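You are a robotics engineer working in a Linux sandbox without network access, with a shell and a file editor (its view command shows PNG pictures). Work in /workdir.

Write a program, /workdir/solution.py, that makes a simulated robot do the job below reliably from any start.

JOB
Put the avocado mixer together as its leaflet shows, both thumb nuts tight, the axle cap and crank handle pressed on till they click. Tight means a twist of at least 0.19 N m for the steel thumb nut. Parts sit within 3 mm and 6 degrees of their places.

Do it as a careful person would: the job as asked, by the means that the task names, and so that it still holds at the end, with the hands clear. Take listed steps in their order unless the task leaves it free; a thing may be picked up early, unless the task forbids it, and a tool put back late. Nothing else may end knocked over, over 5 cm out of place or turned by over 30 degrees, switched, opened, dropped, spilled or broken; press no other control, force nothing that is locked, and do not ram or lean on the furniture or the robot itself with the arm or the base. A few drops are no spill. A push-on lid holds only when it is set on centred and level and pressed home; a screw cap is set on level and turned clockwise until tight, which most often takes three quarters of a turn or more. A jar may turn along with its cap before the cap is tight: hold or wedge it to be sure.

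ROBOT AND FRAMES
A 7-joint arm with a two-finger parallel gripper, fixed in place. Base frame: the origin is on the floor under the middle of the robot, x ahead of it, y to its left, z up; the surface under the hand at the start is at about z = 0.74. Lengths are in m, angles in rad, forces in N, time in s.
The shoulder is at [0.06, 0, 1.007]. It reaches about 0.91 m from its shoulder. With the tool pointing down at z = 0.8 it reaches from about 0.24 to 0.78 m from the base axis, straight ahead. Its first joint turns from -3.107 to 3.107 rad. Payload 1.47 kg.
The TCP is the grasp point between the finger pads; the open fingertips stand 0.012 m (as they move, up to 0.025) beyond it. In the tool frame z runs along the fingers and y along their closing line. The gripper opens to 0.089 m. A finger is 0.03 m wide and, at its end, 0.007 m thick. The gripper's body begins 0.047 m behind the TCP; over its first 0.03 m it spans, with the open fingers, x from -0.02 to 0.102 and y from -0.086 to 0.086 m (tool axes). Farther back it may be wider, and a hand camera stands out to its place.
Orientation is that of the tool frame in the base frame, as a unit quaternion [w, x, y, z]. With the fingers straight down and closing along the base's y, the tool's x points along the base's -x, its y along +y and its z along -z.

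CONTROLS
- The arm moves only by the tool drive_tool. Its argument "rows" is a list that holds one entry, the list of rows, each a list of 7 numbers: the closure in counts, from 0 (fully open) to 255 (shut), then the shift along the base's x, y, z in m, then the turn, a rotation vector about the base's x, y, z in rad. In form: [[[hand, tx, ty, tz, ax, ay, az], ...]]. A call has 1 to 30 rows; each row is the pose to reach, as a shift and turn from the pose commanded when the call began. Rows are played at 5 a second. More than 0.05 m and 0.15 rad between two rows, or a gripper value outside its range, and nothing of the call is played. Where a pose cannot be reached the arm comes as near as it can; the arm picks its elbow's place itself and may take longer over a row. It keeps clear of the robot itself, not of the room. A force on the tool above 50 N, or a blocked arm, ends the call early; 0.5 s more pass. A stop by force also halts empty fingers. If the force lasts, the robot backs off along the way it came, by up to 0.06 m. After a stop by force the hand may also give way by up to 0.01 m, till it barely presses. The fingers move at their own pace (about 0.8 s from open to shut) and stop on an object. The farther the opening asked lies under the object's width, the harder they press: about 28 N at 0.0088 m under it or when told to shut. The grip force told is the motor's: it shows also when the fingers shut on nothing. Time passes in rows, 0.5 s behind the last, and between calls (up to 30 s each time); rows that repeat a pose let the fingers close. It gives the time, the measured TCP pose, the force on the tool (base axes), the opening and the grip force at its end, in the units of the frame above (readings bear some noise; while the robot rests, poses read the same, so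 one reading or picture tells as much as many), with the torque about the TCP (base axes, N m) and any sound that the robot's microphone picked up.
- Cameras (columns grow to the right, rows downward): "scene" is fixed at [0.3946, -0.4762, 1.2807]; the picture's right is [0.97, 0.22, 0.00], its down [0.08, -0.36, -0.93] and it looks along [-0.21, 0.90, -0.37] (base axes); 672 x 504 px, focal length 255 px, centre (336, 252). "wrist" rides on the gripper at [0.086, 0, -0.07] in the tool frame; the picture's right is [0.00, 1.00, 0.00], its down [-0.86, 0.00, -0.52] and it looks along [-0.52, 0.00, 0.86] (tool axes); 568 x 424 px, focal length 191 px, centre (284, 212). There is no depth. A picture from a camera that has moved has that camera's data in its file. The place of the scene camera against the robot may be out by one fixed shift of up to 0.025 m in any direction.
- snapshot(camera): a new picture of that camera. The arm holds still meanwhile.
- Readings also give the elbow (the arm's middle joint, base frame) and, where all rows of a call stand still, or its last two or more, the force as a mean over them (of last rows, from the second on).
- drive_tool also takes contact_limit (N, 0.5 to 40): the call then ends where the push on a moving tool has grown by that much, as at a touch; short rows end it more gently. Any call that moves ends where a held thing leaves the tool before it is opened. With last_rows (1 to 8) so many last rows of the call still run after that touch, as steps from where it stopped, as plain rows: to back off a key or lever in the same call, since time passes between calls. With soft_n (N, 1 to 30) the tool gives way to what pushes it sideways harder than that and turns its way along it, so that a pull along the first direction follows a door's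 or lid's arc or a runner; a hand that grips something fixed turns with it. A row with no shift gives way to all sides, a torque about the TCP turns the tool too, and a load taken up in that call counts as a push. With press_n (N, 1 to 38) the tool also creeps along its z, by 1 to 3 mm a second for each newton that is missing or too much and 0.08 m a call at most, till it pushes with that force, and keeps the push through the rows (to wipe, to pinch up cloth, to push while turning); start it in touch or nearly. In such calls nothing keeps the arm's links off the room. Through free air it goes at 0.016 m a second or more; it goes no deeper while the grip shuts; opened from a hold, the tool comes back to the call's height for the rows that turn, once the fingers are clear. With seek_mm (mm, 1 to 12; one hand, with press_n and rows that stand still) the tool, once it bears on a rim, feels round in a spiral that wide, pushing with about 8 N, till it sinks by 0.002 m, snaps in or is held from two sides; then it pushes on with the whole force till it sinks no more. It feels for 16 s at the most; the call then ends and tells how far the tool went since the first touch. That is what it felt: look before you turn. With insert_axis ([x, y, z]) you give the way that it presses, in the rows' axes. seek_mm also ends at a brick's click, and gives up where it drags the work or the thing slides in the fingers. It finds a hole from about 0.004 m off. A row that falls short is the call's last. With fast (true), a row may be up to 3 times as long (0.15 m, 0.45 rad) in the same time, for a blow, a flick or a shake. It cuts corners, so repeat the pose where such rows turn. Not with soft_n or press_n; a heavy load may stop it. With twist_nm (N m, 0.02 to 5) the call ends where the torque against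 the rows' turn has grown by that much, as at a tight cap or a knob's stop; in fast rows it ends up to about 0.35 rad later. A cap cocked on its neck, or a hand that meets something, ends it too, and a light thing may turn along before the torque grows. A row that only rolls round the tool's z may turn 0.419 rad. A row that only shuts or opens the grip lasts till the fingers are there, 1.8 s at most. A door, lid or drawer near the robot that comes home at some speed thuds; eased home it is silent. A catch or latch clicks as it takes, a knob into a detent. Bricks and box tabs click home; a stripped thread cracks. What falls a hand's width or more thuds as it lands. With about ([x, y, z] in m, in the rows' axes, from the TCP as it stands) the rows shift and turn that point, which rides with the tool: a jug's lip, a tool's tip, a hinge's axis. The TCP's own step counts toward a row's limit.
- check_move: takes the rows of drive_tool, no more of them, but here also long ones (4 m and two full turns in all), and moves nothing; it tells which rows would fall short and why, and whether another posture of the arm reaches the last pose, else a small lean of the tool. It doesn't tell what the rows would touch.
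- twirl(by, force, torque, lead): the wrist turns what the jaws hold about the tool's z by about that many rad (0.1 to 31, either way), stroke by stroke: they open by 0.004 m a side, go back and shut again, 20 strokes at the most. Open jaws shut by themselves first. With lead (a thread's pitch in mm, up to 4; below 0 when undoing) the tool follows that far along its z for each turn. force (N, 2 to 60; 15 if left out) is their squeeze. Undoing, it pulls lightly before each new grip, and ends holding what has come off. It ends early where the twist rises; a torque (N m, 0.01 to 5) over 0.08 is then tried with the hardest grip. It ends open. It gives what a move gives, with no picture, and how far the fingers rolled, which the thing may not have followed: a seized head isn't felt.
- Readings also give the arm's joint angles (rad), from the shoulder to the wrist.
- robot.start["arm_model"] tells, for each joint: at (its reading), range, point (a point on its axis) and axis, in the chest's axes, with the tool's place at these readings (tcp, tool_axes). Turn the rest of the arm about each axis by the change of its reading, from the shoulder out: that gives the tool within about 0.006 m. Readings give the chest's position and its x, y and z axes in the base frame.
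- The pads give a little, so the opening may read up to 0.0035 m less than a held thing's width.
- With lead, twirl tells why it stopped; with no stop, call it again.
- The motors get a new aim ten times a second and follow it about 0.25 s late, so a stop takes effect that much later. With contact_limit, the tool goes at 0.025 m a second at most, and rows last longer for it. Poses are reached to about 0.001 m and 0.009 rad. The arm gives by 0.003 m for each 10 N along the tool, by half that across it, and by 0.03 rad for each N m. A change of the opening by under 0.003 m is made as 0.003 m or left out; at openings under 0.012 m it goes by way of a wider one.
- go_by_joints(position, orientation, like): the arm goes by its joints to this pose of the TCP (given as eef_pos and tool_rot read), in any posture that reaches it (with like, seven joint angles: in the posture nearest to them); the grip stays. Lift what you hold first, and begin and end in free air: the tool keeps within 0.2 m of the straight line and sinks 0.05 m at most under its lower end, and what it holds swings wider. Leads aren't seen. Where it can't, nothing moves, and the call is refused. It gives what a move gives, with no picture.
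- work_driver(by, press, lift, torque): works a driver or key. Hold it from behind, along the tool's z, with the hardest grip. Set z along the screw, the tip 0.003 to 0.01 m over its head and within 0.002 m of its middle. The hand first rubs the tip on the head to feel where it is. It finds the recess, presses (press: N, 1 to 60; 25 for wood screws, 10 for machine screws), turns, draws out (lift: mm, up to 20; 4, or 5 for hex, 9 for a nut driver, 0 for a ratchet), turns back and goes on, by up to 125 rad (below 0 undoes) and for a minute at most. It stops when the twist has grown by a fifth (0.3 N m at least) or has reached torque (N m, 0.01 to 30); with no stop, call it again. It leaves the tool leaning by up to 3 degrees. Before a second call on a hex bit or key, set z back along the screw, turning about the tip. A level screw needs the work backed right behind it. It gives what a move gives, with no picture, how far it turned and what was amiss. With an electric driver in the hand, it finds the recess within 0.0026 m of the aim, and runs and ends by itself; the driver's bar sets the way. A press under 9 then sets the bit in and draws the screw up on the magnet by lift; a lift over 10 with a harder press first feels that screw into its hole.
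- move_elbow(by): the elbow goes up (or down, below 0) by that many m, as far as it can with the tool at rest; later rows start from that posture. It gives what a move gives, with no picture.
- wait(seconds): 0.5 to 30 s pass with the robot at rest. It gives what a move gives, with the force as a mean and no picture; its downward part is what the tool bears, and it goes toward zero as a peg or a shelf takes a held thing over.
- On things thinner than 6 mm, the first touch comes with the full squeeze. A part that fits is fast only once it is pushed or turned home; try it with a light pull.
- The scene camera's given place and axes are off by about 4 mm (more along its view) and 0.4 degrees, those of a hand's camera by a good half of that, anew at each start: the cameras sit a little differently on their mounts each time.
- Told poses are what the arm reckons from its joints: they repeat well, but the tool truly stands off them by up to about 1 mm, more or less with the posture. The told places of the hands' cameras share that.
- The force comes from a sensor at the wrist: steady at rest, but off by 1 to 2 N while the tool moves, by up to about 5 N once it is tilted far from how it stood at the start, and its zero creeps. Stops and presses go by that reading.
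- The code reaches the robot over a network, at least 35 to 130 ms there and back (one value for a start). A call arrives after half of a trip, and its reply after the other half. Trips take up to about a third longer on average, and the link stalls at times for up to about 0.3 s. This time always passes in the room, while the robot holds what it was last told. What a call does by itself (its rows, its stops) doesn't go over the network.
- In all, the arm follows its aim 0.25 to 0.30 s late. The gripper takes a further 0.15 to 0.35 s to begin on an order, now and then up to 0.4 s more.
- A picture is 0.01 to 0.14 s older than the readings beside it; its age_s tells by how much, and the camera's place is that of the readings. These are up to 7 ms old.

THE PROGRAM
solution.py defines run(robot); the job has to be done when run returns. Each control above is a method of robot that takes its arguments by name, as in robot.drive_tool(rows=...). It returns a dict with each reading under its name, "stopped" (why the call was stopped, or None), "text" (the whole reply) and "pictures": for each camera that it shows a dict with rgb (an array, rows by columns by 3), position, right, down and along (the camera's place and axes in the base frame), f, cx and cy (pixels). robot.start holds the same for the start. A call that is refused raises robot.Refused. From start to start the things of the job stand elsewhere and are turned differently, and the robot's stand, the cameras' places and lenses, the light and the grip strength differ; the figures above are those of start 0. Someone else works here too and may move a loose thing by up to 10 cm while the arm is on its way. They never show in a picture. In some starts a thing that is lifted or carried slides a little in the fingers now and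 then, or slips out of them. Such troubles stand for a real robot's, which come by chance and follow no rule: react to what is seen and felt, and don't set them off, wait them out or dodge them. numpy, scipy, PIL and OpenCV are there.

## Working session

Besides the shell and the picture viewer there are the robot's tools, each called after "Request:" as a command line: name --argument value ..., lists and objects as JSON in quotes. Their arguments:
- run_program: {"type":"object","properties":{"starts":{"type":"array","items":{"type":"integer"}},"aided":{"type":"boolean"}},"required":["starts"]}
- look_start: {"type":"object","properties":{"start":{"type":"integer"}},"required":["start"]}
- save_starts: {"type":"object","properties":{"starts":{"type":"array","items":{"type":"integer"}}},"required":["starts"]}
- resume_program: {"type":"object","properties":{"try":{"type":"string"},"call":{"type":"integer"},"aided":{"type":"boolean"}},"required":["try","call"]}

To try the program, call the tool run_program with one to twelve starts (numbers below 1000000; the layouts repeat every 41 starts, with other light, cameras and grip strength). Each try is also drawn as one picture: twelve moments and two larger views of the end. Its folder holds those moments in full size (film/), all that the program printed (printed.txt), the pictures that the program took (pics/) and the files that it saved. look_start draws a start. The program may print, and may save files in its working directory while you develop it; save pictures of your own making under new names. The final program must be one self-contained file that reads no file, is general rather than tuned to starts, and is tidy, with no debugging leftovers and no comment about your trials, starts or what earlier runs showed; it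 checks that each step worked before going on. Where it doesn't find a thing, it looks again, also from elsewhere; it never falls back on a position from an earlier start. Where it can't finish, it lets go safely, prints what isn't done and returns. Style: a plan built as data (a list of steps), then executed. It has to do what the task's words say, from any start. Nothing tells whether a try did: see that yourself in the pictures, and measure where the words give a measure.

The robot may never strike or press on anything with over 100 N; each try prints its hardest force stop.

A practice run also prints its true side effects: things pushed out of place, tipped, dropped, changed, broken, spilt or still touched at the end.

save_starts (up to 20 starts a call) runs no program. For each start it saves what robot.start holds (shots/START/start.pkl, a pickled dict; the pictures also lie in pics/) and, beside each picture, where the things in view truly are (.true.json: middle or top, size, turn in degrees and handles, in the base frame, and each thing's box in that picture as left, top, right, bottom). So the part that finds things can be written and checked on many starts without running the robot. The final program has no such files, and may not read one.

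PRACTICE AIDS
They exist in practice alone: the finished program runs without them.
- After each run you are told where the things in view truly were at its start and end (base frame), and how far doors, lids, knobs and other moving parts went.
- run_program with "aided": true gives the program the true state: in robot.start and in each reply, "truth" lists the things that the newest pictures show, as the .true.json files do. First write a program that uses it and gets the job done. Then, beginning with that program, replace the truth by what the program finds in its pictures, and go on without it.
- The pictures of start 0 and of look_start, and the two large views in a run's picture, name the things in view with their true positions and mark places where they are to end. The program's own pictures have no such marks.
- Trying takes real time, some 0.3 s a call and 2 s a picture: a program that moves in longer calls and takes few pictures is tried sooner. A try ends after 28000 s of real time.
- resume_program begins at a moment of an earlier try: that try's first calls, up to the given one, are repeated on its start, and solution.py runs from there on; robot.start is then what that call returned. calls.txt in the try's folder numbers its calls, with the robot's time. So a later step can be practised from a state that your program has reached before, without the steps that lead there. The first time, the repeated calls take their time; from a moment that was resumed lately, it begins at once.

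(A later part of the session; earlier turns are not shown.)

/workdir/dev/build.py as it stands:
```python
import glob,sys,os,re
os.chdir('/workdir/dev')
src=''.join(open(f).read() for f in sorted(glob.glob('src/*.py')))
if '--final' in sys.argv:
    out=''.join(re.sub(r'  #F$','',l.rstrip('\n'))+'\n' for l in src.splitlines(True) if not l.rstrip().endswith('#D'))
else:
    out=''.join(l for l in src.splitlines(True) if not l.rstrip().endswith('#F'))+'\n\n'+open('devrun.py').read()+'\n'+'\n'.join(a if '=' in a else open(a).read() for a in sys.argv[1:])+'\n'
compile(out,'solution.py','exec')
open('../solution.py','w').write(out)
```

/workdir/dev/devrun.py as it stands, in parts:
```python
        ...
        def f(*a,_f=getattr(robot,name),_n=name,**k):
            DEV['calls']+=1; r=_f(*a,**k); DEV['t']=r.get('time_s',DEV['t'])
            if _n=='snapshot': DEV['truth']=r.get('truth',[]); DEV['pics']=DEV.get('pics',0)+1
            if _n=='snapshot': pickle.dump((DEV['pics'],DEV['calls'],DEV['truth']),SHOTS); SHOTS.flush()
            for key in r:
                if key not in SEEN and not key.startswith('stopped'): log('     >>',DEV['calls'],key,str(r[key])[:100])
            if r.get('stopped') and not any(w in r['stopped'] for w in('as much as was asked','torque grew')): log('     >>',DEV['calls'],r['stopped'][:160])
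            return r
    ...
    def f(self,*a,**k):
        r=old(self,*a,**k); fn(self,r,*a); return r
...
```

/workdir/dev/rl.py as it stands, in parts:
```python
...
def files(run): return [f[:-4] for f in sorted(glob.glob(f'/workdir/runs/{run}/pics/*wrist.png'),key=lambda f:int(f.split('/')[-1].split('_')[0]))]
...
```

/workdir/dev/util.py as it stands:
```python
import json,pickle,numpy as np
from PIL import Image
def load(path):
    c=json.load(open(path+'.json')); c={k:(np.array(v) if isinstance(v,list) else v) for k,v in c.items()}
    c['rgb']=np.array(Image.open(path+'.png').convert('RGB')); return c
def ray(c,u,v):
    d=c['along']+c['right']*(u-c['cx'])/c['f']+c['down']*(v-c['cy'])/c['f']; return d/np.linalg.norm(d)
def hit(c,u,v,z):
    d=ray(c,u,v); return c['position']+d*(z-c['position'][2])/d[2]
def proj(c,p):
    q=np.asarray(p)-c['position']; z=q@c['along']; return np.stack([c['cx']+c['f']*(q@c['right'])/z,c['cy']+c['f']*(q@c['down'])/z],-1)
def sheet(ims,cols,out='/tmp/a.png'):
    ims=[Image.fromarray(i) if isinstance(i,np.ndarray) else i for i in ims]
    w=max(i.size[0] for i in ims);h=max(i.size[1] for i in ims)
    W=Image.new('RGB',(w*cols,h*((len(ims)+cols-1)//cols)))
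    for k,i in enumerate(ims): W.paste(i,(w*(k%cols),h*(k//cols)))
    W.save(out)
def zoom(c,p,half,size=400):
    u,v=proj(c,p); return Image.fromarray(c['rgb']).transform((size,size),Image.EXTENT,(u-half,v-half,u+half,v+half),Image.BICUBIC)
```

Request:
run_program --starts '[30,31,32,33,34,35,36,37,38,39,40]'

```text
start 30: the program ran to its end; ended at 1312 s after 770 calls; force stops 0; side effects: none; picture: runs/040_start30/film.png
truly, at the start (base frame, m): mixer stand middle [0.553, 0.487, 0.831], turned -162.0 degrees; mixer bowl middle [0.39, 0.657, 0.778], turned -99.0 degrees; splash guard middle [0.637, 0.212, 0.751], turned -47.0 degrees; mashing paddle middle [0.22, 0.513, 0.82], turned -45.0 degrees; gear deck middle [0.423, 0.296, 0.761], turned -45.0 degrees; top plate middle [0.37, 0.243, 0.758], turned -45.0 degrees; short axle middle [0.52, 0.146, 0.772], turned -47.0 degrees; crank axle middle [0.553, 0.111, 0.791], turned -47.0 degrees; brass bushing middle [0.532, 0.033, 0.749], turned 17.0 degrees; small gear middle [0.274, 0.358, 0.75], turned 137.0 degrees; double gear middle [0.288, 0.417, 0.768], turned -93.0 degrees; drive gear middle [0.269, 0.586, 0.758], turned 44.0 degrees; spacer sleeve middle [0.593, 0.311, 0.759], turned -62.0 degrees; spacer sleeve middle [0.726, 0.078, 0.759], turned 59.0 degrees; crank arm middle [0.168, 0.345, 0.755], turned -85.0 degrees; steel thumb nut middle [0.468, 0.093, 0.747], turned -159.0 degrees
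truly, at the end (base frame, m): mixer stand middle [0.464, 0.435, 0.831], turned 167.0 degrees; mixer bowl middle [0.464, 0.435, 0.788], turned 158.0 degrees; splash guard middle [0.465, 0.436, 0.831], turned -15.0 degrees; mashing paddle middle [0.464, 0.436, 0.824], turned -14.0 degrees; gear deck middle [0.465, 0.436, 0.858], turned -13.0 degrees; top plate middle [0.464, 0.435, 0.905], turned -13.0 degrees; double gear middle [0.495, 0.429, 0.882], turned -122.0 degrees; drive gear middle [0.526, 0.421, 0.882], turned -13.0 degrees; spacer sleeve middle [0.367, 0.458, 0.883], turned -61.0 degrees; crank arm middle [0.498, 0.425, 0.928], turned 171.0 degrees; steel thumb nut middle [0.561, 0.412, 0.914], turned 159.0 degrees; steel thumb nut middle [0.367, 0.458, 0.914], turned 149.0 degrees; axle cap middle [0.523, 0.421, 0.943], turned 69.0 degrees; crank handle middle [0.471, 0.429, 0.951], turned 173.0 degrees; plate rest middle [0.396, 0.269, 0.747], turned -45.0 degrees; axle holder middle [0.536, 0.129, 0.748], turned -47.0 degrees
The mixer is put together.

start 31: the program ran to its end; ended at 1425 s after 792 calls; force stops 0; side effects: none; picture: runs/040_start31/film.png
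truly, at the start (base frame, m): mixer stand middle [0.476, 0.45, 0.831], turned 55.0 degrees; mixer bowl middle [0.357, 0.588, 0.778], turned 54.0 degrees; splash guard middle [0.577, 0.307, 0.751], turned -32.0 degrees; mashing paddle middle [0.138, 0.512, 0.82], turned -47.0 degrees; gear deck middle [0.365, 0.324, 0.761], turned -45.0 degrees; top plate middle [0.313, 0.272, 0.758], turned -45.0 degrees; short axle middle [0.456, 0.188, 0.772], turned -28.0 degrees; crank axle middle [0.499, 0.166, 0.791], turned -28.0 degrees; brass bushing middle [0.527, -0.051, 0.749], turned -2.0 degrees; small gear middle [0.021, 0.418, 0.75], turned 180.0 degrees; double gear middle [0.25, 0.211, 0.758], turned 25.0 degrees; drive gear middle [0.345, 0.123, 0.758], turned -86.0 degrees; spacer sleeve middle [0.412, 0.107, 0.759], turned 145.0 degrees; spacer sleeve middle [0.584, 0.047, 0.759], turned 91.0 degrees; crank arm middle [-0.012, 0.513, 0.755], turned -154.0 degrees; steel thumb nut middle [0.693, 0.14, 0.747], turned -81.0 degrees
truly, at the end (base frame, m): mixer stand middle [0.444, 0.445, 0.831], turned -9.0 degrees; mixer bowl middle [0.444, 0.444, 0.788], turned 1.0 degrees; splash guard middle [0.444, 0.444, 0.831], turned -13.0 degrees; mashing paddle middle [0.444, 0.445, 0.824], turned -9.0 degrees; gear deck middle [0.443, 0.445, 0.858], turned 171.0 degrees; top plate middle [0.444, 0.445, 0.905], turned 171.0 degrees; brass bushing middle [0.443, 0.445, 0.863], turned 49.0 degrees; small gear middle [0.444, 0.445, 0.882], turned 110.0 degrees; double gear middle [0.412, 0.451, 0.882], turned -14.0 degrees; drive gear middle [0.38, 0.455, 0.882], turned -68.0 degrees; spacer sleeve middle [0.542, 0.429, 0.883], turned 166.0 degrees; spacer sleeve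 middle [0.345, 0.461, 0.883], turned 97.0 degrees; crank arm middle [0.407, 0.452, 0.928], turned -5.0 degrees; steel thumb nut middle [0.345, 0.461, 0.914], turned -120.0 degrees; steel thumb nut middle [0.543, 0.429, 0.914], turned 140.0 degrees; axle cap middle [0.381, 0.455, 0.943], turned -142.0 degrees
The mixer is put together.

start 32: the program ran to its end; ended at 1287 s after 741 calls; force stops 0; side effects: none; picture: runs/040_start32/film.png
truly, at the start (base frame, m): mixer stand middle [0.455, 0.484, 0.831], turned -48.0 degrees; mixer bowl middle [0.456, 0.775, 0.778], turned 15.0 degrees; splash guard middle [0.657, 0.364, 0.751], turned 42.0 degrees; mashing paddle middle [0.189, 0.669, 0.82], turned -41.0 degrees; gear deck middle [0.395, 0.381, 0.761], turned -46.0 degrees; top plate middle [0.342, 0.33, 0.758], turned -46.0 degrees; short axle middle [0.565, 0.278, 0.772], turned -44.0 degrees; crank axle middle [0.599, 0.244, 0.791], turned -44.0 degrees; brass bushing middle [0.325, 0.254, 0.749], turned 105.0 degrees; small gear middle [0.262, 0.322, 0.75], turned 140.0 degrees; double gear middle [0.509, 0.658, 0.758], turned -134.0 degrees; drive gear middle [0.04, 0.573, 0.758], turned 5.0 degrees; spacer sleeve middle [0.514, 0.236, 0.759], turned 155.0 degrees; spacer sleeve middle [0.734, 0.283, 0.759], turned 37.0 degrees; crank arm middle [0.233, 0.45, 0.755], turned 32.0 degrees; steel thumb nut middle [0.797, 0.287, 0.747], turned -139.0 degrees
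truly, at the end (base frame, m): mixer stand middle [0.455, 0.484, 0.831], turned -48.0 degrees; mixer bowl middle [0.456, 0.484, 0.788], turned 31.0 degrees; splash guard middle [0.456, 0.483, 0.831], turned 69.0 degrees; gear deck middle [0.456, 0.484, 0.858], turned -48.0 degrees; top plate middle [0.455, 0.484, 0.905], turned -48.0 degrees; double gear middle [0.478, 0.461, 0.882], turned -46.0 degrees; drive gear middle [0.498, 0.437, 0.882], turned -48.0 degrees; crank arm middle [0.479, 0.456, 0.928], turned 133.0 degrees; steel thumb nut middle [0.523, 0.411, 0.914], turned 143.0 degrees; steel thumb nut middle [0.388, 0.558, 0.914], turned -132.0 degrees; axle cap middle [0.496, 0.437, 0.943], turned -36.0 degrees; crank handle middle [0.46, 0.476, 0.951], turned 133.0 degrees; plate rest middle [0.368, 0.355, 0.747], turned -46.0 degrees; axle holder middle [0.582, 0.261, 0.748], turned -44.0 degrees
Trouble with the top plate: it slipped out of the fingers.
The mixer is put together.

start 33: the program ran to its end; ended at 1689 s after 853 calls; force stops 0; side effects: none; picture: runs/040_start33/film.png
truly, at the start (base frame, m): mixer stand middle [0.536, 0.423, 0.831], turned -42.0 degrees; mixer bowl middle [0.439, 0.618, 0.778], turned -56.0 degrees; splash guard middle [0.717, 0.28, 0.751], turned -39.0 degrees; mashing paddle middle [0.255, 0.548, 0.82], turned -45.0 degrees; gear deck middle [0.461, 0.341, 0.761], turned -47.0 degrees; top plate middle [0.407, 0.29, 0.758], turned -47.0 degrees; short axle middle [0.597, 0.24, 0.772], turned -67.0 degrees; crank axle middle [0.616, 0.196, 0.791], turned -67.0 degrees; brass bushing middle [0.806, 0.225, 0.749], turned 49.0 degrees; small gear middle [0.327, 0.443, 0.76],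 turned 28.0 degrees; double gear middle [0.28, 0.29, 0.758], turned -33.0 degrees; drive gear middle [0.136, 0.464, 0.758], turned -27.0 degrees; spacer sleeve middle [0.348, 0.26, 0.759], turned 151.0 degrees; spacer sleeve middle [0.543, 0.104, 0.759], turned -71.0 degrees; crank arm middle [0.282, 0.669, 0.755], turned 147.0 degrees; steel thumb nut middle [0.517, 0.195, 0.747], turned 151.0 degrees
truly, at the end (base frame, m): mixer stand middle [0.517, 0.43, 0.831], turned -45.0 degrees; mixer bowl middle [0.518, 0.429, 0.788], turned 169.0 degrees; splash guard middle [0.518, 0.429, 0.831], turned -22.0 degrees; mashing paddle middle [0.518, 0.43, 0.824], turned -47.0 degrees; gear deck middle [0.517, 0.43, 0.858], turned -45.0 degrees; top plate middle [0.407, 0.29, 0.758], turned -47.0 degrees; short axle middle [0.552, 0.419, 0.868], turned -45.0 degrees; crank axle middle [0.616, 0.196, 0.791], turned -66.0 degrees; brass bushing middle [0.517, 0.43, 0.863], turned 94.0 degrees; small gear middle [0.327, 0.443, 0.76], turned 28.0 degrees; double gear middle [0.28, 0.29, 0.758], turned -33.0 degrees; drive gear middle [0.136, 0.464, 0.758], turned -27.0 degrees; spacer sleeve middle [0.348, 0.26, 0.759], turned 151.0 degrees; spacer sleeve middle [0.543, 0.104, 0.759], turned -71.0 degrees; crank arm middle [0.282, 0.669, 0.755], turned 147.0 degrees; steel thumb nut middle [0.517, 0.195, 0.747], turned 151.0 degrees
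Trouble with the short axle: it does not sit in its place.
Trouble with the short axle: it is nowhere to be seen.
Trouble with the short axle: it is nowhere to be seen.
Trouble with the short axle: it has been moved.
Trouble with the short axle: it is nowhere to be seen.
Trouble with the short axle: it is nowhere to be seen.
Trouble with the short axle: it is nowhere to be seen.
Trouble with the short axle: there is no way to take it to its place.
Stopped at the short axle: there is no way to take it to its place. Not fitted: short axle, crank axle, small gear, double gear, drive gear, first sleeve, second sleeve, top plate, first nut, second nut, crank arm, handle, cap.

start 34: the program ran to its end; ended at 1145 s after 704 calls; force stops 0; side effects: none; picture: runs/040_start34/film.png
truly, at the start (base frame, m): mixer stand middle [0.503, 0.313, 0.831], turned -46.0 degrees; mixer bowl middle [0.429, 0.532, 0.778], turned -40.0 degrees; splash guard middle [0.679, 0.175, 0.751], turned -47.0 degrees; mashing paddle middle [0.233, 0.437, 0.82], turned -40.0 degrees; gear deck middle [0.436, 0.222, 0.761], turned -47.0 degrees; top plate middle [0.382, 0.171, 0.758], turned -47.0 degrees; short axle middle [0.546, 0.11, 0.772], turned -34.0 degrees; crank axle middle [0.586, 0.083, 0.791], turned -34.0 degrees; brass bushing middle [0.506, 0.057, 0.749], turned 134.0 degrees; small gear middle [0.353, 0.436, 0.75], turned -145.0 degrees; double gear middle [0.09, 0.399, 0.758], turned 158.0 degrees; drive gear middle [0.168, 0.302, 0.758], turned -68.0 degrees; spacer sleeve middle [0.663, -0.066, 0.759], turned -46.0 degrees; spacer sleeve middle [0.568, -0.023, 0.759], turned 17.0 degrees; crank arm middle [0.232, 0.22, 0.755], turned 143.0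 degrees; steel thumb nut middle [0.701, 0.035, 0.747], turned -148.0 degrees
truly, at the end (base frame, m): mixer stand middle [0.502, 0.312, 0.831], turned -46.0 degrees; mixer bowl middle [0.502, 0.311, 0.788], turned -119.0 degrees; splash guard middle [0.502, 0.311, 0.831], turned -32.0 degrees; mashing paddle middle [0.502, 0.311, 0.824], turned -45.0 degrees; gear deck middle [0.503, 0.311, 0.858], turned -46.0 degrees; top plate middle [0.502, 0.312, 0.905], turned -46.0 degrees; brass bushing middle [0.502, 0.311, 0.863], turned 162.0 degrees; small gear middle [0.502, 0.311, 0.883], turned -165.0 degrees; double gear middle [0.525, 0.288, 0.882], turned 51.0 degrees; drive gear middle [0.546, 0.265, 0.882], turned 18.0 degrees; spacer sleeve middle [0.434, 0.384, 0.883], turned 60.0 degrees; crank arm middle [0.525, 0.283, 0.928], turned 139.0 degrees; steel thumb nut middle [0.433, 0.384, 0.914], turned -146.0 degrees; axle cap middle [0.545, 0.266, 0.943], turned 178.0 degrees; crank handle middle [0.505, 0.301, 0.951], turned 123.0 degrees; plate rest middle [0.408, 0.196, 0.747], turned -47.0 degrees
The mixer is put together.

start 35: the program ran to its end; ended at 1531 s after 839 calls; force stops 0; side effects: none; picture: runs/040_start35/film.png
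truly, at the start (base frame, m): mixer stand middle [0.106, 0.61, 0.831], turned 83.0 degrees; mixer bowl middle [-0.073, 0.617, 0.778], turned -14.0 degrees; splash guard middle [0.391, 0.545, 0.751], turned 10.0 degrees; mashing paddle middle [-0.107, 0.418, 0.82], turned 0.0 degrees; gear deck middle [0.196, 0.426, 0.761], turned 6.0 degrees; top plate middle [0.203, 0.353, 0.758], turned 6.0 degrees; short axle middle [0.392, 0.41, 0.772], turned 2.0 degrees; crank axle middle [0.44, 0.411, 0.791], turned 2.0 degrees; brass bushing middle [0.304, 0.271, 0.749], turned -70.0 degrees; small gear middle [0.118, 0.271, 0.75], turned -163.0 degrees; double gear middle [0.024, 0.301, 0.758], turned -37.0 degrees; drive gear middle [0.193, 0.272, 0.758], turned -152.0 degrees; spacer sleeve middle [0.393, 0.657, 0.759], turned -9.0 degrees; spacer sleeve middle [0.511, 0.31, 0.759], turned 27.0 degrees; crank arm middle [-0.201, 0.341, 0.755], turned 89.0 degrees; steel thumb nut middle [0.501, 0.652, 0.747], turned 145.0 degrees
truly, at the end (base frame, m): mixer stand middle [0.104, 0.553, 0.831], turned 48.0 degrees; mixer bowl middle [0.104, 0.554, 0.788], turned -40.0 degrees; splash guard middle [0.104, 0.554, 0.831], turned 30.0 degrees; mashing paddle middle [0.104, 0.553, 0.824], turned 48.0 degrees; gear deck middle [0.104, 0.554, 0.858], turned -132.0 degrees; top plate middle [0.103, 0.554, 0.905], turned -132.0 degrees; short axle middle [0.082, 0.53, 0.88], turned 62.0 degrees; crank axle middle [0.061, 0.506, 0.899], turned 48.0 degrees; small gear middle [0.104, 0.554, 0.882], turned 168.0 degrees; double gear middle [0.082, 0.53, 0.882], turned -19.0 degrees; drive gear middle [0.061, 0.506, 0.882], turned -132.0 degrees; spacer sleeve middle [0.037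, 0.479, 0.883], turned 9.0 degrees; crank arm middle [-0.201, 0.341, 0.755], turned 89.0 degrees; steel thumb nut middle [0.037, 0.479, 0.914], turned 104.0 degrees; steel thumb nut middle [0.17, 0.628, 0.914], turned 63.0 degrees; axle cap middle [0.231, 0.546, 0.747], turned -45.0 degrees
Trouble with the crank arm: the fingers did not close on it as they should.
Trouble with the crank arm: the fingers did not close on it as they should.
Trouble with the crank arm: the fingers did not close on it as they should.
Trouble with the crank arm: the fingers did not close on it as they should.
Trouble with the crank arm: the fingers did not close on it as they should.
Trouble with the crank arm: the fingers did not close on it as they should.
Trouble with the crank arm: the fingers did not close on it as they should.
Trouble with the crank arm: there is no way to take it to its place.
Stopped at the crank arm: there is no way to take it to its place. Not fitted: crank arm, handle, cap.

start 36: the program ran to its end; ended at 1865 s after 1018 calls; force stops 0; side effects: none; picture: runs/040_start36/film.png
truly, at the start (base frame, m): mixer stand middle [0.616, -0.089, 0.831], turned -91.0 degrees; mixer bowl middle [0.571, 0.131, 0.778], turned 102.0 degrees; splash guard middle [0.557, -0.337, 0.751], turned 0.0 degrees; mashing paddle middle [0.429, 0.192, 0.82], turned -90.0 degrees; gear deck middle [0.418, -0.137, 0.761], turned -96.0 degrees; top plate middle [0.344, -0.129, 0.758], turned -96.0 degrees; short axle middle [0.428, -0.29, 0.772], turned -96.0 degrees; crank axle middle [0.423, -0.338, 0.791], turned -96.0 degrees; brass bushing middle [0.293, -0.406, 0.749], turned 151.0 degrees; small gear middle [0.347, -0.283, 0.75], turned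 15.0 degrees; double gear middle [0.279, 0.173, 0.758], turned -164.0 degrees; drive gear middle [0.496, -0.012, 0.758], turned 111.0 degrees; spacer sleeve middle [0.503, -0.155, 0.759], turned -105.0 degrees; spacer sleeve middle [0.611, -0.457, 0.759], turned 150.0 degrees; crank arm middle [0.425, 0.091, 0.771], turned 13.0 degrees; steel thumb nut middle [0.503, -0.235, 0.747], turned 6.0 degrees
truly, at the end (base frame, m): mixer stand middle [0.616, -0.089, 0.831], turned -91.0 degrees; mixer bowl middle [0.616, -0.088, 0.788], turned 28.0 degrees; splash guard middle [0.616, -0.089, 0.831], turned 8.0 degrees; mashing paddle middle [0.616, -0.088, 0.824], turned -94.0 degrees; gear deck middle [0.616, -0.089, 0.858], turned -91.0 degrees; top plate middle [0.344, -0.129, 0.758], turned -96.0 degrees; crank axle middle [0.615, -0.152, 0.899], turned -32.0 degrees; brass bushing middle [0.616, -0.088, 0.863], turned -148.0 degrees; small gear middle [0.616, -0.088, 0.883], turned 87.0 degrees; double gear middle [0.615, -0.12, 0.882], turned -119.0 degrees; drive gear middle [0.544, 0.068, 0.762], turned 149.0 degrees; spacer sleeve middle [0.503, -0.155, 0.759], turned -105.0 degrees; spacer sleeve middle [0.611, -0.457, 0.759], turned 150.0 degrees; crank arm middle [0.425, 0.091, 0.771], turned 13.0 degrees; steel thumb nut middle [0.503, -0.235, 0.747], turned 6.0 degrees; steel thumb nut middle [0.438, -0.5, 0.747], turned 41.0 degrees
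Trouble with the short axle: it does not sit in its place.
Trouble with the short axle: there is no way to take it to its place.
Trouble with the short axle: there is no way to take it to its place.
Trouble with the short axle: there is no way to take it to its place.
Trouble with the drive gear: it has been moved.
Trouble with the drive gear: it is nowhere to be seen.
Trouble with the drive gear: it is nowhere to be seen.
Trouble with the drive gear: it is nowhere to be seen.
Trouble with the drive gear: it is nowhere to be seen.
Trouble with the drive gear: it is nowhere to be seen.
Trouble with the drive gear: it is nowhere to be seen.
Trouble with the drive gear: it is nowhere to be seen.
Stopped at the drive gear: it is nowhere to be seen. Not fitted: drive gear, first sleeve, second sleeve, top plate, first nut, second nut, crank arm, handle, cap.

start 37: the program ran to its end; ended at 1137 s after 668 calls; force stops 0; side effects: none; picture: runs/040_start37/film.png
truly, at the start (base frame, m): mixer stand middle [0.587, 0.341, 0.831], turned -31.0 degrees; mixer bowl middle [0.381, 0.548, 0.778], turned 30.0 degrees; splash guard middle [0.775, 0.18, 0.751], turned -45.0 degrees; mashing paddle middle [0.291, 0.442, 0.82], turned -45.0 degrees; gear deck middle [0.516, 0.22, 0.761], turned -49.0 degrees; top plate middle [0.46, 0.171, 0.758], turned -49.0 degrees; short axle middle [0.601, 0.077, 0.772], turned -45.0 degrees; crank axle middle [0.635, 0.043, 0.791], turned -45.0 degrees; brass bushing middle [0.805, 0.077, 0.749], turned -66.0 degrees; small gear middle [0.343, 0.191, 0.75], turned 59.0 degrees; double gear middle [0.176, 0.359, 0.758], turned 141.0 degrees; drive gear middle [0.254, 0.282, 0.758], turned -3.0 degrees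; spacer sleeve middle [0.416, 0.1, 0.759], turned -77.0 degrees; spacer sleeve middle [0.767, -0.01, 0.759], turned 116.0 degrees; crank arm middle [0.337, 0.342, 0.765], turned 170.0 degrees; steel thumb nut middle [0.724, -0.123, 0.747], turned 171.0 degrees
truly, at the end (base frame, m): mixer stand middle [0.561, 0.334, 0.831], turned -40.0 degrees; mixer bowl middle [0.561, 0.334, 0.788], turned -39.0 degrees; splash guard middle [0.56, 0.334, 0.831], turned -17.0 degrees; gear deck middle [0.561, 0.334, 0.858], turned -40.0 degrees; top plate middle [0.561, 0.334, 0.905], turned -41.0 degrees; double gear middle [0.586, 0.313, 0.882], turned 71.0 degrees; drive gear middle [0.609, 0.292, 0.882], turned -42.0 degrees; crank arm middle [0.588, 0.311, 0.928], turned 137.0 degrees; steel thumb nut middle [0.637, 0.269, 0.914], turned -109.0 degrees; steel thumb nut middle [0.485, 0.399, 0.914], turned -56.0 degrees; axle cap middle [0.607, 0.293, 0.943], turned -59.0 degrees; crank handle middle [0.568, 0.329, 0.951], turned -86.0 degrees; plate rest middle [0.487, 0.195, 0.747], turned -49.0 degrees; axle holder middle [0.618, 0.06, 0.748], turned -45.0 degrees; peg board middle [0.295, 0.398, 0.754], turned -45.0 degrees
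The mixer is put together.

start 38: the program ran to its end; ended at 2839 s after 1682 calls; force stops 4, the hardest at 68 N; side effects: none; picture: runs/040_start38/film.png
truly, at the start (base frame, m): mixer stand middle [0.539, 0.497, 0.831], turned 52.0 degrees; mixer bowl middle [0.417, 0.625, 0.778], turned 45.0 degrees; splash guard middle [0.603, 0.319, 0.751], turned 136.0 degrees; mashing paddle middle [0.22, 0.513, 0.82], turned -45.0 degrees; gear deck middle [0.427, 0.289, 0.761], turned -43.0 degrees; top plate middle [0.377, 0.235, 0.758], turned -43.0 degrees; short axle middle [0.577, 0.162, 0.772], turned -53.0 degrees; crank axle middle [0.605, 0.123, 0.791], turned -53.0 degrees; brass bushing middle [0.451, 0.096, 0.749], turned -25.0 degrees; small gear middle [0.247, 0.665, 0.75], turned -103.0 degrees; double gear middle [0.221, 0.312, 0.758], turned -33.0 degrees; drive gear middle [0.126, 0.555, 0.758], turned -124.0 degrees; spacer sleeve middle [0.847, 0.148, 0.759], turned 52.0 degrees; spacer sleeve middle [0.365, 0.153, 0.759], turned 37.0 degrees; crank arm middle [0.096, 0.441, 0.755], turned 109.0 degrees; steel thumb nut middle [0.789, 0.231, 0.747], turned 32.0 degrees
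truly, at the end (base frame, m): mixer stand middle [0.483, 0.462, 0.831], turned -12.0 degrees; mixer bowl middle [0.483, 0.462, 0.788], turned -27.0 degrees; splash guard middle [0.483, 0.463, 0.831], turned 165.0 degrees; gear deck middle [0.483, 0.462, 0.858], turned -12.0 degrees; top plate middle [0.483, 0.462, 0.905], turned -12.0 degrees; crank axle middle [0.545, 0.45, 0.899], turned -104.0 degrees; double gear middle [0.514, 0.456, 0.882], turned -73.0 degrees; drive gear middle [0.546, 0.449, 0.883], turned -173.0 degrees; crank arm middle [0.523, 0.465, 0.928], turned 146.0 degrees; steel thumb nut middle [0.581, 0.441, 0.914], turned -25.0 degrees; steel thumb nut middle [0.385, 0.482, 0.914], turned 94.0 degrees; axle cap middle [0.689, 0.519, 0.748], turned 76.0 degrees; crank handle middle [0.5, 0.481, 0.952], turned 72.0 degrees; peg board middle [0.224, 0.468, 0.754], turned -45.0 degrees
Trouble with the crank axle: it slipped out of the fingers.
Trouble with the cap: it does not go on.
Trouble with the cap: it does not go on.
Trouble with the cap: it does not go on.
Trouble with the cap: it does not go on.
Trouble with the cap: it did not click.
Trouble with the cap: there is no way to take it to its place.
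Trouble with the cap: there is no way to take it to its place.
Trouble with the cap: there is no way to take it to its place.
Stopped at the cap: there is no way to take it to its place. Not fitted: cap.

start 39: the program ran to its end; ended at 1058 s after 632 calls; force stops 0; side effects: none; picture: runs/040_start39/film.png
truly, at the start (base frame, m): mixer stand middle [0.517, -0.105, 0.831], turned 85.0 degrees; mixer bowl middle [0.688, 0.191, 0.778], turned 45.0 degrees; splash guard middle [0.59, -0.313, 0.751], turned -179.0 degrees; mashing paddle middle [0.393, 0.215, 0.82], turned -88.0 degrees; gear deck middle [0.393, -0.101, 0.761], turned -85.0 degrees; top plate middle [0.32, -0.107, 0.758], turned -85.0 degrees; short axle middle [0.412, -0.269, 0.772], turned -99.0 degrees; crank axle middle [0.405, -0.317, 0.791], turned -99.0 degrees; brass bushing middle [0.488, -0.339, 0.749], turned 160.0 degrees; small gear middle [0.375, 0.317, 0.75], turned 164.0 degrees; double gear middle [0.509, 0.081, 0.758], turned -176.0 degrees; drive gear middle [0.248, 0.082, 0.758], turned -51.0 degrees; spacer sleeve middle [0.382, -0.479, 0.759], turned 77.0 degrees; spacer sleeve middle [0.505, -0.464, 0.759], turned -25.0 degrees; crank arm middle [0.296, 0.289, 0.755], turned 45.0 degrees; steel thumb nut middle [0.338, -0.272, 0.747], turned 102.0 degrees
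truly, at the end (base frame, m): mixer stand middle [0.517, -0.105, 0.831], turned 85.0 degrees; mixer bowl middle [0.517, -0.105, 0.788], turned -36.0 degrees; splash guard middle [0.517, -0.106, 0.831], turned -159.0 degrees; gear deck middle [0.517, -0.105, 0.858], turned -95.0 degrees; top plate middle [0.517, -0.105, 0.905], turned -95.0 degrees; double gear middle [0.514, -0.137, 0.882], turned 59.0 degrees; drive gear middle [0.511, -0.168, 0.882], turned -91.0 degrees; spacer sleeve middle [0.526, -0.005, 0.883], turned 15.0 degrees; crank arm middle [0.514, -0.141, 0.928], turned 84.0 degrees; steel thumb nut middle [0.508, -0.205, 0.914], turned 52.0 degrees; steel thumb nut middle [0.526, -0.006, 0.914], turned -128.0 degrees; axle cap middle [0.51, -0.167, 0.943], turned 62.0 degrees; crank handle middle [0.516, -0.114, 0.952], turned -124.0 degrees; plate rest middle [0.356, -0.104, 0.747], turned -85.0 degrees; axle holder middle [0.409, -0.293, 0.748], turned -99.0 degrees
The mixer is put together.

start 40: the program ran to its end; ended at 1574 s after 897 calls; force stops 1, the hardest at 50 N; side effects: none; picture: runs/040_start40/film.png
truly, at the start (base frame, m): mixer stand middle [0.544, 0.417, 0.831], turned -45.0 degrees; mixer bowl middle [0.458, 0.651, 0.778], turned 59.0 degrees; splash guard middle [0.778, 0.25, 0.751], turned -46.0 degrees; mashing paddle middle [0.255, 0.548, 0.82], turned -45.0 degrees; gear deck middle [0.444, 0.296, 0.761], turned -36.0 degrees; top plate middle [0.4, 0.236, 0.758], turned -36.0 degrees; short axle middle [0.622, 0.243, 0.772], turned -69.0 degrees; crank axle middle [0.639, 0.198, 0.791], turned -69.0 degrees; brass bushing middle [0.66, -0.007, 0.749], turned 37.0 degrees;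 small gear middle [0.412, 0.559, 0.75], turned -149.0 degrees; double gear middle [0.318, 0.616, 0.758], turned 67.0 degrees; drive gear middle [0.241, 0.349, 0.758], turned -180.0 degrees; spacer sleeve middle [0.706, 0.062, 0.759], turned 13.0 degrees; spacer sleeve middle [0.606, 0.011, 0.759], turned -44.0 degrees; crank arm middle [0.154, 0.476, 0.755], turned -15.0 degrees; steel thumb nut middle [0.674, 0.139, 0.747], turned 118.0 degrees
truly, at the end (base frame, m): mixer stand middle [0.544, 0.417, 0.831], turned -45.0 degrees; mixer bowl middle [0.545, 0.417, 0.788], turned 42.0 degrees; splash guard middle [0.545, 0.417, 0.831], turned -18.0 degrees; gear deck middle [0.545, 0.417, 0.858], turned -45.0 degrees; top plate middle [0.545, 0.417, 0.905], turned -45.0 degrees; double gear middle [0.567, 0.394, 0.882], turned 10.0 degrees; drive gear middle [0.59, 0.372, 0.882], turned 137.0 degrees; spacer sleeve middle [0.615, 0.346, 0.883], turned -31.0 degrees; spacer sleeve middle [0.474, 0.488, 0.883], turned 1.0 degrees; crank arm middle [0.569, 0.39, 0.928], turned 137.0 degrees; steel thumb nut middle [0.615, 0.346, 0.914], turned 25.0 degrees; crank handle middle [0.549, 0.408, 0.952], turned -1.0 degrees; plate rest middle [0.421, 0.265, 0.747], turned -36.0 degrees; axle holder middle [0.63, 0.221, 0.748], turned -70.0 degrees; peg board middle [0.26, 0.504, 0.754], turned -45.0 degrees
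Trouble with the second nut: it slipped out of the fingers.
Trouble with the bushing: it slipped out of the fingers.
Trouble with the bushing: the fingers did not close on it as they should.
Trouble with the bushing: the fingers did not close on it as they should.
Trouble with the bushing: the fingers did not close on it as they should.
The mixer is put together.
```

```bash
cd /workdir/dev; cat rl.py | head -50; cat pv.py; for s in 33 35 36 38 40; do ls ../runs/040_start$s/pics | grep -c wrist.png; done; ls ../runs/040_start33/pics | head -4
```

```text
# helpers for looking at a run's pictures: pic(run,n) is the n-th snapshot (p-number in the log)
from tf import *
def files(run): return [f[:-4] for f in sorted(glob.glob(f'/workdir/runs/{run}/pics/*wrist.png'),key=lambda f:int(f.split('/')[-1].split('_')[0]))]
def state(run,k):
    s=pickle.load(open(f'/workdir/runs/{run}/state{k}.pkl','rb')); B=Bench(); M=np.load(f'/workdir/runs/{run}/maps.npz')
    B.top,B.bare,B.searched,B.ground=(M[k] for k in('top','bare','searched','ground'))
    P=lambda r:r and Pose(*r)
    for n,(po,se,h,fit,ls) in s['parts'].items():
        p=B.parts[n]; p.pose,p.seat,p.handled,p.fit,p.last_seen=P(po),P(se),h,fit,ls
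    return B,P(s['corr']),s
def view(run,n,corr=Pose(),op=.03,extra=(),first=0):
    fs=files(run); p=load(fs[n-first-(0 if fs[0].split('/')[-1].startswith('000') else 1)]); t=View(p).told@MOUNT.inverse()
    v=View(p,corr,[(hand_shape(op),t),*extra]); v.tool=t; return v
def room_pic(B,extra=()):
    im=np.zeros(B.top.shape+(3,),np.uint8); im[B.top]=(70,70,70); im[B.bare]=(90,120,200); im[B.ground>TABLE+.001]=(200,120,60); im[B.ground>TABLE+.03]=(255,60,60)
    im[covered(B.bulks())>0]=(60,200,60)
    for r in (.25,.64,.7,.8): cv2.circle(im,WORLD.cells(SHOULDER)[::-1].tolist(),int(r/WORLD.step),(255,255,255),1)
    return im[420:,420:][::-1,::-1]
def shots(run):
    f=open(f'/workdir/runs/{run}/shots.pkl','rb'); out={}
    while True:
        try: p,c,t=pickle.load(f); out[p]=(c,t)
        except EOFError: return out
# pv.py RUN FIRSTPIC n n n : crops of the run's pictures (FIRSTPIC = p-number of the first snapshot in the folder)
from rl import *
run,first,*ks=sys.argv[1:]; fs=[f for f in files(run) if not f.split('/')[-1].startswith('000')]
ims=[cv2.imread(fs[int(k)-int(first)]+'.png')[20:330,104:464] for k in ks]
while len(ims)%3: ims.append(ims[0]*0)
cv2.imwrite('/tmp/a.png',np.vstack([np.hstack(ims[i:i+3]) for i in range(0,len(ims),3)]))
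306
207
372
238
194
000_scene.json
000_scene.png
000_wrist.json
000_wrist.png
```

```bash
cd /workdir/dev; python build.py; tail -2 ../solution.py | cut -c1-80
```

```text
(no output)
```

Request:
run_program --starts '[33,35,36,38]' --aided true

```text
start 33: the program ran to its end; ended at 2026 s after 905 calls; force stops 0; side effects: none; picture: runs/041_start33/film.png
truly, at the start (base frame, m): mixer stand middle [0.536, 0.423, 0.831], turned -42.0 degrees; mixer bowl middle [0.439, 0.618, 0.778], turned -56.0 degrees; splash guard middle [0.717, 0.28, 0.751], turned -39.0 degrees; mashing paddle middle [0.255, 0.548, 0.82], turned -45.0 degrees; gear deck middle [0.461, 0.341, 0.761], turned -47.0 degrees; top plate middle [0.407, 0.29, 0.758], turned -47.0 degrees; short axle middle [0.597, 0.24, 0.772], turned -67.0 degrees; crank axle middle [0.616, 0.196, 0.791], turned -67.0 degrees; brass bushing middle [0.806, 0.225, 0.749], turned 49.0 degrees; small gear middle [0.327, 0.443, 0.76], turned 28.0 degrees; double gear middle [0.28, 0.29, 0.758], turned -33.0 degrees; drive gear middle [0.136, 0.464, 0.758], turned -27.0 degrees; spacer sleeve middle [0.348, 0.26, 0.759], turned 151.0 degrees; spacer sleeve middle [0.543, 0.104, 0.759], turned -71.0 degrees; crank arm middle [0.282, 0.669, 0.755], turned 147.0 degrees; steel thumb nut middle [0.517, 0.195, 0.747], turned 151.0 degrees
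truly, at the end (base frame, m): mixer stand middle [0.52, 0.423, 0.831], turned -45.0 degrees; mixer bowl middle [0.52, 0.424, 0.788], turned -177.0 degrees; splash guard middle [0.519, 0.424, 0.831], turned -24.0 degrees; mashing paddle middle [0.52, 0.424, 0.824], turned -45.0 degrees; gear deck middle [0.521, 0.424, 0.858], turned -45.0 degrees; top plate middle [0.407, 0.29, 0.758], turned -47.0 degrees; short axle middle [0.48, 0.301, 0.749], turned 167.0 degrees; crank axle middle [0.616, 0.196, 0.791], turned -67.0 degrees; brass bushing middle [0.521, 0.424, 0.863], turned 80.0 degrees; small gear middle [0.327, 0.443, 0.76], turned 28.0 degrees; double gear middle [0.28, 0.29, 0.758], turned -33.0 degrees; drive gear middle [0.136, 0.464, 0.758], turned -27.0 degrees; spacer sleeve middle [0.348, 0.26, 0.759], turned 151.0 degrees; spacer sleeve middle [0.543, 0.104, 0.759], turned -71.0 degrees; crank arm middle [0.282, 0.669, 0.755], turned 147.0 degrees; steel thumb nut middle [0.517, 0.195, 0.747], turned 151.0 degrees
[short axle c248]   TROUBLE it does not sit in its place
[short axle c340]   TROUBLE it is nowhere to be seen
[short axle c435]   TROUBLE it is nowhere to be seen
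[short axle c528]   TROUBLE it is nowhere to be seen
[short axle c623]   TROUBLE it is nowhere to be seen
[short axle c719]   TROUBLE it is nowhere to be seen
[short axle c810]   TROUBLE it is nowhere to be seen
[short axle c902]   TROUBLE it is nowhere to be seen
t=2026 calls=905 cpu=566 mem=364M
Stopped at the short axle: it is nowhere to be seen. Not fitted: short axle, crank axle, small gear, double gear, drive gear, first sleeve, second sleeve, top plate, first nut, second nut, crank arm, handle, cap.

start 35: the program ran to its end; ended at 1798 s after 1003 calls; force stops 0; side effects: none; picture: runs/041_start35/film.png
truly, at the start (base frame, m): mixer stand middle [0.106, 0.61, 0.831], turned 83.0 degrees; mixer bowl middle [-0.073, 0.617, 0.778], turned -14.0 degrees; splash guard middle [0.391, 0.545, 0.751], turned 10.0 degrees; mashing paddle middle [-0.107, 0.418, 0.82], turned 0.0 degrees; gear deck middle [0.196, 0.426, 0.761], turned 6.0 degrees; top plate middle [0.203, 0.353, 0.758], turned 6.0 degrees; short axle middle [0.392, 0.41, 0.772], turned 2.0 degrees; crank axle middle [0.44, 0.411, 0.791], turned 2.0 degrees; brass bushing middle [0.304, 0.271, 0.749], turned -70.0 degrees; small gear middle [0.118, 0.271, 0.75], turned -163.0 degrees; double gear middle [0.024, 0.301, 0.758], turned -37.0 degrees; drive gear middle [0.193, 0.272, 0.758], turned -152.0 degrees; spacer sleeve middle [0.393, 0.657, 0.759], turned -9.0 degrees; spacer sleeve middle [0.511, 0.31, 0.759], turned 27.0 degrees; crank arm middle [-0.201, 0.341, 0.755], turned 89.0 degrees; steel thumb nut middle [0.501, 0.652, 0.747], turned 145.0 degrees
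truly, at the end (base frame, m): mixer stand middle [0.079, 0.559, 0.831], turned 96.0 degrees; mixer bowl middle [0.079, 0.559, 0.788], turned -24.0 degrees; splash guard middle [0.079, 0.56, 0.831], turned 20.0 degrees; mashing paddle middle [0.079, 0.559, 0.824], turned -84.0 degrees; gear deck middle [0.079, 0.559, 0.858], turned -84.0 degrees; top plate middle [0.079, 0.559, 0.905], turned -84.0 degrees; short axle middle [0.082, 0.527, 0.88], turned 51.0 degrees; crank axle middle [0.085, 0.495, 0.899], turned 36.0 degrees; brass bushing middle [0.079, 0.559, 0.863], turned -34.0 degrees; small gear middle [0.079, 0.559, 0.882], turned -146.0 degrees; double gear middle [0.082, 0.527, 0.882], turned -2.0 degrees; drive gear middle [0.085, 0.495, 0.882], turned -144.0 degrees; spacer sleeve middle [0.089, 0.459, 0.883], turned 12.0 degrees; spacer sleeve middle [0.069, 0.658, 0.883], turned 93.0 degrees; crank arm middle [-0.201, 0.341, 0.755], turned 89.0 degrees; steel thumb nut middle [0.089, 0.459, 0.914], turned 164.0 degrees
[top plate c435]   TROUBLE it does not sit in its place
[crank arm c713]   TROUBLE there is no way to take it to its place
[crank arm c753]   TROUBLE there is no way to take it to its place
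[crank arm c795]   TROUBLE there is no way to take it to its place
[crank arm c835]   TROUBLE there is no way to take it to its place
[crank arm c874]   TROUBLE there is no way to take it to its place
[crank arm c914]   TROUBLE there is no way to take it to its place
[crank arm c956]   TROUBLE there is no way to take it to its place
[crank arm c995]   TROUBLE there is no way to take it to its place
t=1798 calls=1003 cpu=310 mem=336M
Stopped at the crank arm: there is no way to take it to its place. Not fitted: crank arm, handle, cap.

start 36: the program ran to its end; ended at 1160 s after 700 calls; force stops 1, the hardest at 50 N; side effects: none; picture: runs/041_start36/film.png
truly, at the start (base frame, m): mixer stand middle [0.616, -0.089, 0.831], turned -91.0 degrees; mixer bowl middle [0.571, 0.131, 0.778], turned 102.0 degrees; splash guard middle [0.557, -0.337, 0.751], turned 0.0 degrees; mashing paddle middle [0.429, 0.192, 0.82], turned -90.0 degrees; gear deck middle [0.418, -0.137, 0.761], turned -96.0 degrees; top plate middle [0.344, -0.129, 0.758], turned -96.0 degrees; short axle middle [0.428, -0.29, 0.772], turned -96.0 degrees; crank axle middle [0.423, -0.338, 0.791], turned -96.0 degrees; brass bushing middle [0.293, -0.406, 0.749], turned 151.0 degrees; small gear middle [0.347, -0.283, 0.75], turned 15.0 degrees; double gear middle [0.279, 0.173, 0.758], turned -164.0 degrees; drive gear middle [0.496, -0.012, 0.758], turned 111.0 degrees; spacer sleeve middle [0.503, -0.155, 0.759], turned -105.0 degrees; spacer sleeve middle [0.611, -0.457, 0.759], turned 150.0 degrees; crank arm middle [0.425, 0.091, 0.771], turned 13.0 degrees; steel thumb nut middle [0.503, -0.235, 0.747], turned 6.0 degrees
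truly, at the end (base frame, m): mixer stand middle [0.616, -0.089, 0.831], turned -91.0 degrees; mixer bowl middle [0.616, -0.088, 0.788], turned 28.0 degrees; splash guard middle [0.617, -0.088, 0.831], turned 12.0 degrees; mashing paddle middle [0.616, -0.088, 0.824], turned -89.0 degrees; gear deck middle [0.616, -0.088, 0.858], turned -91.0 degrees; top plate middle [0.616, -0.088, 0.905], turned -91.0 degrees; small gear middle [0.617, -0.088, 0.882], turned 151.0 degrees; double gear middle [0.616, -0.12, 0.882], turned 94.0 degrees; drive gear middle [0.615, -0.152, 0.882], turned 31.0 degrees; spacer sleeve middle [0.617, 0.011, 0.883], turned -165.0 degrees; spacer sleeve middle [0.614, -0.188, 0.883], turned -104.0 degrees; crank arm middle [0.614, -0.124, 0.928], turned 92.0 degrees; steel thumb nut middle [0.615, -0.189, 0.914], turned -23.0 degrees; steel thumb nut middle [0.618, 0.011, 0.914], turned 88.0 degrees; axle cap middle [0.615, -0.15, 0.943], turned -12.0 degrees; crank handle middle [0.613, -0.097, 0.952], turned -108.0 degrees
[double gear c249]   TROUBLE it has been moved
t=1160 calls=700 cpu=68 mem=291M
The mixer is put together.

start 38: the program ran to its end; ended at 1380 s after 774 calls; force stops 0; side effects: none; picture: runs/041_start38/film.png
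truly, at the start (base frame, m): mixer stand middle [0.539, 0.497, 0.831], turned 52.0 degrees; mixer bowl middle [0.417, 0.625, 0.778], turned 45.0 degrees; splash guard middle [0.603, 0.319, 0.751], turned 136.0 degrees; mashing paddle middle [0.22, 0.513, 0.82], turned -45.0 degrees; gear deck middle [0.427, 0.289, 0.761], turned -43.0 degrees; top plate middle [0.377, 0.235, 0.758], turned -43.0 degrees; short axle middle [0.577, 0.162, 0.772], turned -53.0 degrees; crank axle middle [0.605, 0.123, 0.791], turned -53.0 degrees; brass bushing middle [0.451, 0.096, 0.749], turned -25.0 degrees; small gear middle [0.247, 0.665, 0.75], turned -103.0 degrees; double gear middle [0.221, 0.312, 0.758], turned -33.0 degrees; drive gear middle [0.126, 0.555, 0.758], turned -124.0 degrees; spacer sleeve middle [0.847, 0.148, 0.759], turned 52.0 degrees; spacer sleeve middle [0.365, 0.153, 0.759], turned 37.0 degrees; crank arm middle [0.096, 0.441, 0.755], turned 109.0 degrees; steel thumb nut middle [0.789, 0.231, 0.747], turned 32.0 degrees
truly, at the end (base frame, m): mixer stand middle [0.461, 0.453, 0.831], turned -28.0 degrees; mixer bowl middle [0.46, 0.453, 0.788], turned -44.0 degrees; splash guard middle [0.461, 0.452, 0.831], turned 161.0 degrees; gear deck middle [0.461, 0.453, 0.858], turned -28.0 degrees; top plate middle [0.46, 0.452, 0.905], turned -28.0 degrees; double gear middle [0.489, 0.438, 0.882], turned -92.0 degrees; drive gear middle [0.517, 0.423, 0.882], turned -148.0 degrees; crank arm middle [0.492, 0.436, 0.928], turned 149.0 degrees; steel thumb nut middle [0.549, 0.406, 0.914], turned -27.0 degrees; steel thumb nut middle [0.373, 0.5, 0.914], turned 77.0 degrees; axle cap middle [0.515, 0.423, 0.943], turned 119.0 degrees; crank handle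 middle [0.469, 0.45, 0.951], turned 143.0 degrees; plate rest middle [0.401, 0.262, 0.747], turned -43.0 degrees; axle holder middle [0.591, 0.142, 0.748], turned -53.0 degrees; peg board middle [0.224, 0.468, 0.754], turned -45.0 degrees
[paddle c150]   TROUBLE it slipped out of the fingers
[top plate c411]   TROUBLE it slipped out of the fingers
[handle c682]   TROUBLE it slipped out of the fingers
t=1380 calls=774 cpu=104 mem=275M
The mixer is put together.
```

```bash
cd /workdir/dev; awk '/^== 5 /,0' ../runs/041_start33/log.txt | head -48 | cut -c1-150
```

```text
== 5 short axle call 218 t=378 cpu=43
   located c222 p49 [0.597 0.241 0.773] r 0.59 fit 0.48 ERR [-0.3  1.2  0.5] tilt 0/0
   plan short axle 7 0.5 pitch 0 8 [ 0.   0.  43.2] roll -61 5
   there? 0.44 of 0.44, fit 0.48 [ 0.  -0.8  0. ]
   picked w 7.9 [0.2 0.  0. ] [-0.2 -0.3 -0.2]
   hold 0.26 0.38 [ 0. -0.  6.] [-0. 16. -0.]
   in hand c229 p51 ERR [ 1.9  5.1 -4.7] tilt 16/0
   stand stayed? 0.44 of 0.46
     >> 230 out of reach, approached as far as the arm can row 11 (row 11: the arm is stretched; short by 0.005 m and 0.0 rad)
   gap 3.2 [-0.9 -0.8] [-0.2 -0.1  0. ] 
   gap 2.5 [-0.7 -1.1] [-0.9 -0.3  1.7] 
     >> 240 out of reach, approached as far as the arm can row 5 (row 5: the arm is stretched; short by 0.0 m and 0.0 rad)
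     >> 240 the tool went since the first touch [-0.007, -0.0084, -0.0234]
   seek 
   gap -20.0 [-7.5 -8.9] [-2.9 -2.2  3.7] 
   stand jump 0.5 fit 0.44
   seated? 0.21 0.18 [ 0.3  0.5 -1.9] [ 0.3  1.2 16.8] tilt 1.9
   seat c248 p53 ERR [ 61.6  99.6 131.5] tilt 0/90 stand ERR [-0.8  0.9  0. ] tilt 0/0 dyaw 0.1
  TROUBLE it does not sit in its place
   stand jump 0.4 fit 0.46
   seated? 0.25 0.23 [-0.6  0.4  0.4] [0.1 0.  2.9] tilt 1.0
   seat c253 p55 ERR [ 62.  100.6 131.5] tilt 0/90 stand ERR [-0.9  0.9  0. ] tilt 0/0 dyaw 0.1
     >> 266 out of reach, approached as far as the arm can row 1
   search short axle 0.11
   not at short axle [0.397 0.406 0.744] 1
   search short axle 0.07
   not at short axle [0.784 0.347 0.745] 2
   search short axle 0.02
   not at short axle [0.273 0.409 0.753] 3
   search short axle 0.13
   not at short axle [0.612 0.241 0.757] 4
     >> 287 out of reach, approached as far as the arm can row 1
     >> 290 out of reach, approached as far as the arm can row 1
   holder axle block ('0.044', [0.604, 0.222]) ('0.002', [0.494, 0.278]) ('0.002', [0.495, 0.313])
   search short axle 0.10
   not at short axle [0.479 0.3   0.744] 5
   search short axle 0.10
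   not at short axle [0.612 0.242 0.757] 6
   search short axle 0.02
   not at short axle [0.521 0.274 0.744] 7
     >> 321 out of reach, approached as far as the arm can row 1
     >> 324 out of reach, approached as far as the arm can row 1
   holder axle block ('0.032', [0.604, 0.221]) ('0.005', [0.394, 0.383]) ('0.003', [0.599, 0.234])
   search short axle 0.05
   not at short axle [ 0.722 -0.042  0.744] 8
     >> 339 out of reach, approached as far as the arm can row 1
   search short axle 0.05
   not at short axle [0.508 0.504 0.759] 9
```

```bash
cd /workdir/dev; cat tf.py | head -20; grep -h -B3 "^   hold" ../runs/0{2[4-9],3[0-9],41}_*/log.txt | grep "^   hold\|plan" | awk '/plan/{p=$2" "$3} /hold/{print p, $0}' | python -c "
import sys,re,collections
C=collections.defaultdict(list)
for l in sys.stdin:
    m=re.match(r'(\S+ \S+)\s+hold (\S+) (\S+) \[(.*?)\] \[(.*?)\]',l)
    n=re.sub(r' \d+','',m[1]); s=[float(x) for x in m[4].split()]; t=[float(x) for x in m[5].split()]
    C[n].append((float(m[2]),float(m[3]),s[2],t[1]))
for n,v in C.items():
    if n=='bowl': continue
    print(n,len(v),'kept med %.2f'%sorted(x[0] for x in v)[len(v)//2],'slid',[x[2] for x in v if abs(x[2])>.5 and abs(x[3])<1],'turned',[(x[0],x[1],x[2],x[3]) for x in v if abs(x[3])>=1])
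" | cut -c1-420
python - <<'E'
from rl import *
ims=[]
for run,n in (('041_start33',51),):
    fs=[f for f in files(run) if not f.split('/')[-1].startswith('000')]
    im=cv2.imread(fs[n-1]+'.png'); ims.append(cv2.resize(im[170:350,194:374],None,fx=4,fy=4,interpolation=cv2.INTER_CUBIC))
cv2.imwrite('/tmp/a.png',np.hstack(ims))
E
```

```text
from util import *
import glob,cv2,sys,time
exec(''.join(open(f).read() for f in sorted(glob.glob('src/*.py'))))
from dimfit import overlay
def log(*a): print(*a)
MOUNT=Pose((.086,0,-.07),Rotation.from_matrix(np.array([[0,1,0],[-.857,0,-.515],[-.515,0,.857]]).T).as_matrix())
def views(run,op=.0888,pick=None):
    V=[]
    for f in sorted(glob.glob(f'../runs/{run}/pics/*wrist.png'))[pick or slice(None)]:
        p=load(f[:-4]); t=View(p).told@MOUNT.inverse(); V.append(View(p,Pose(),[(hand_shape(op),t)]))
    return V
TN={'stand':'mixer stand','bowl':'mixer bowl','paddle':'mashing paddle','bushing':'brass bushing','first sleeve':'spacer sleeve','second sleeve':'spacer sleeve','first nut':'steel thumb nut','second nut':'steel thumb nut','cap':'axle cap','handle':'crank handle'}
def centre(part,pose):
    c=pose(part.shape.corners); return (c.min(0)+c.max(0))/2
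if __name__=='__main__':
  for s in map(int,sys.argv[1:]):
    T=pickle.load(open(f'../runs/009_start{s}/truth.pkl','rb')); V=views(f'009_start{s}'); P=make_parts()
    W=Chart(SHOULDER,1,.004); free=(W.shares(V,'table',[TABLE])[0]>.5).astype(np.uint8); free=cv2.morphologyEx(free,cv2.MORPH_OPEN,disc(2)); dist=cv2.distanceTransform(1-free,cv2.DIST_L2,3)*W.step
    allowed=lambda p:W.read(dist,p)<.07
    for part in P.values():Traceback (most recent call last):
  File "<string>", line 6, in <module>
    n=re.sub(r' \d+','',m[1]); s=[float(x) for x in m[4].split()]; t=[float(x) for x in m[5].split()]
                        ~^^^
TypeError: 'NoneType' object is not subscriptable
```

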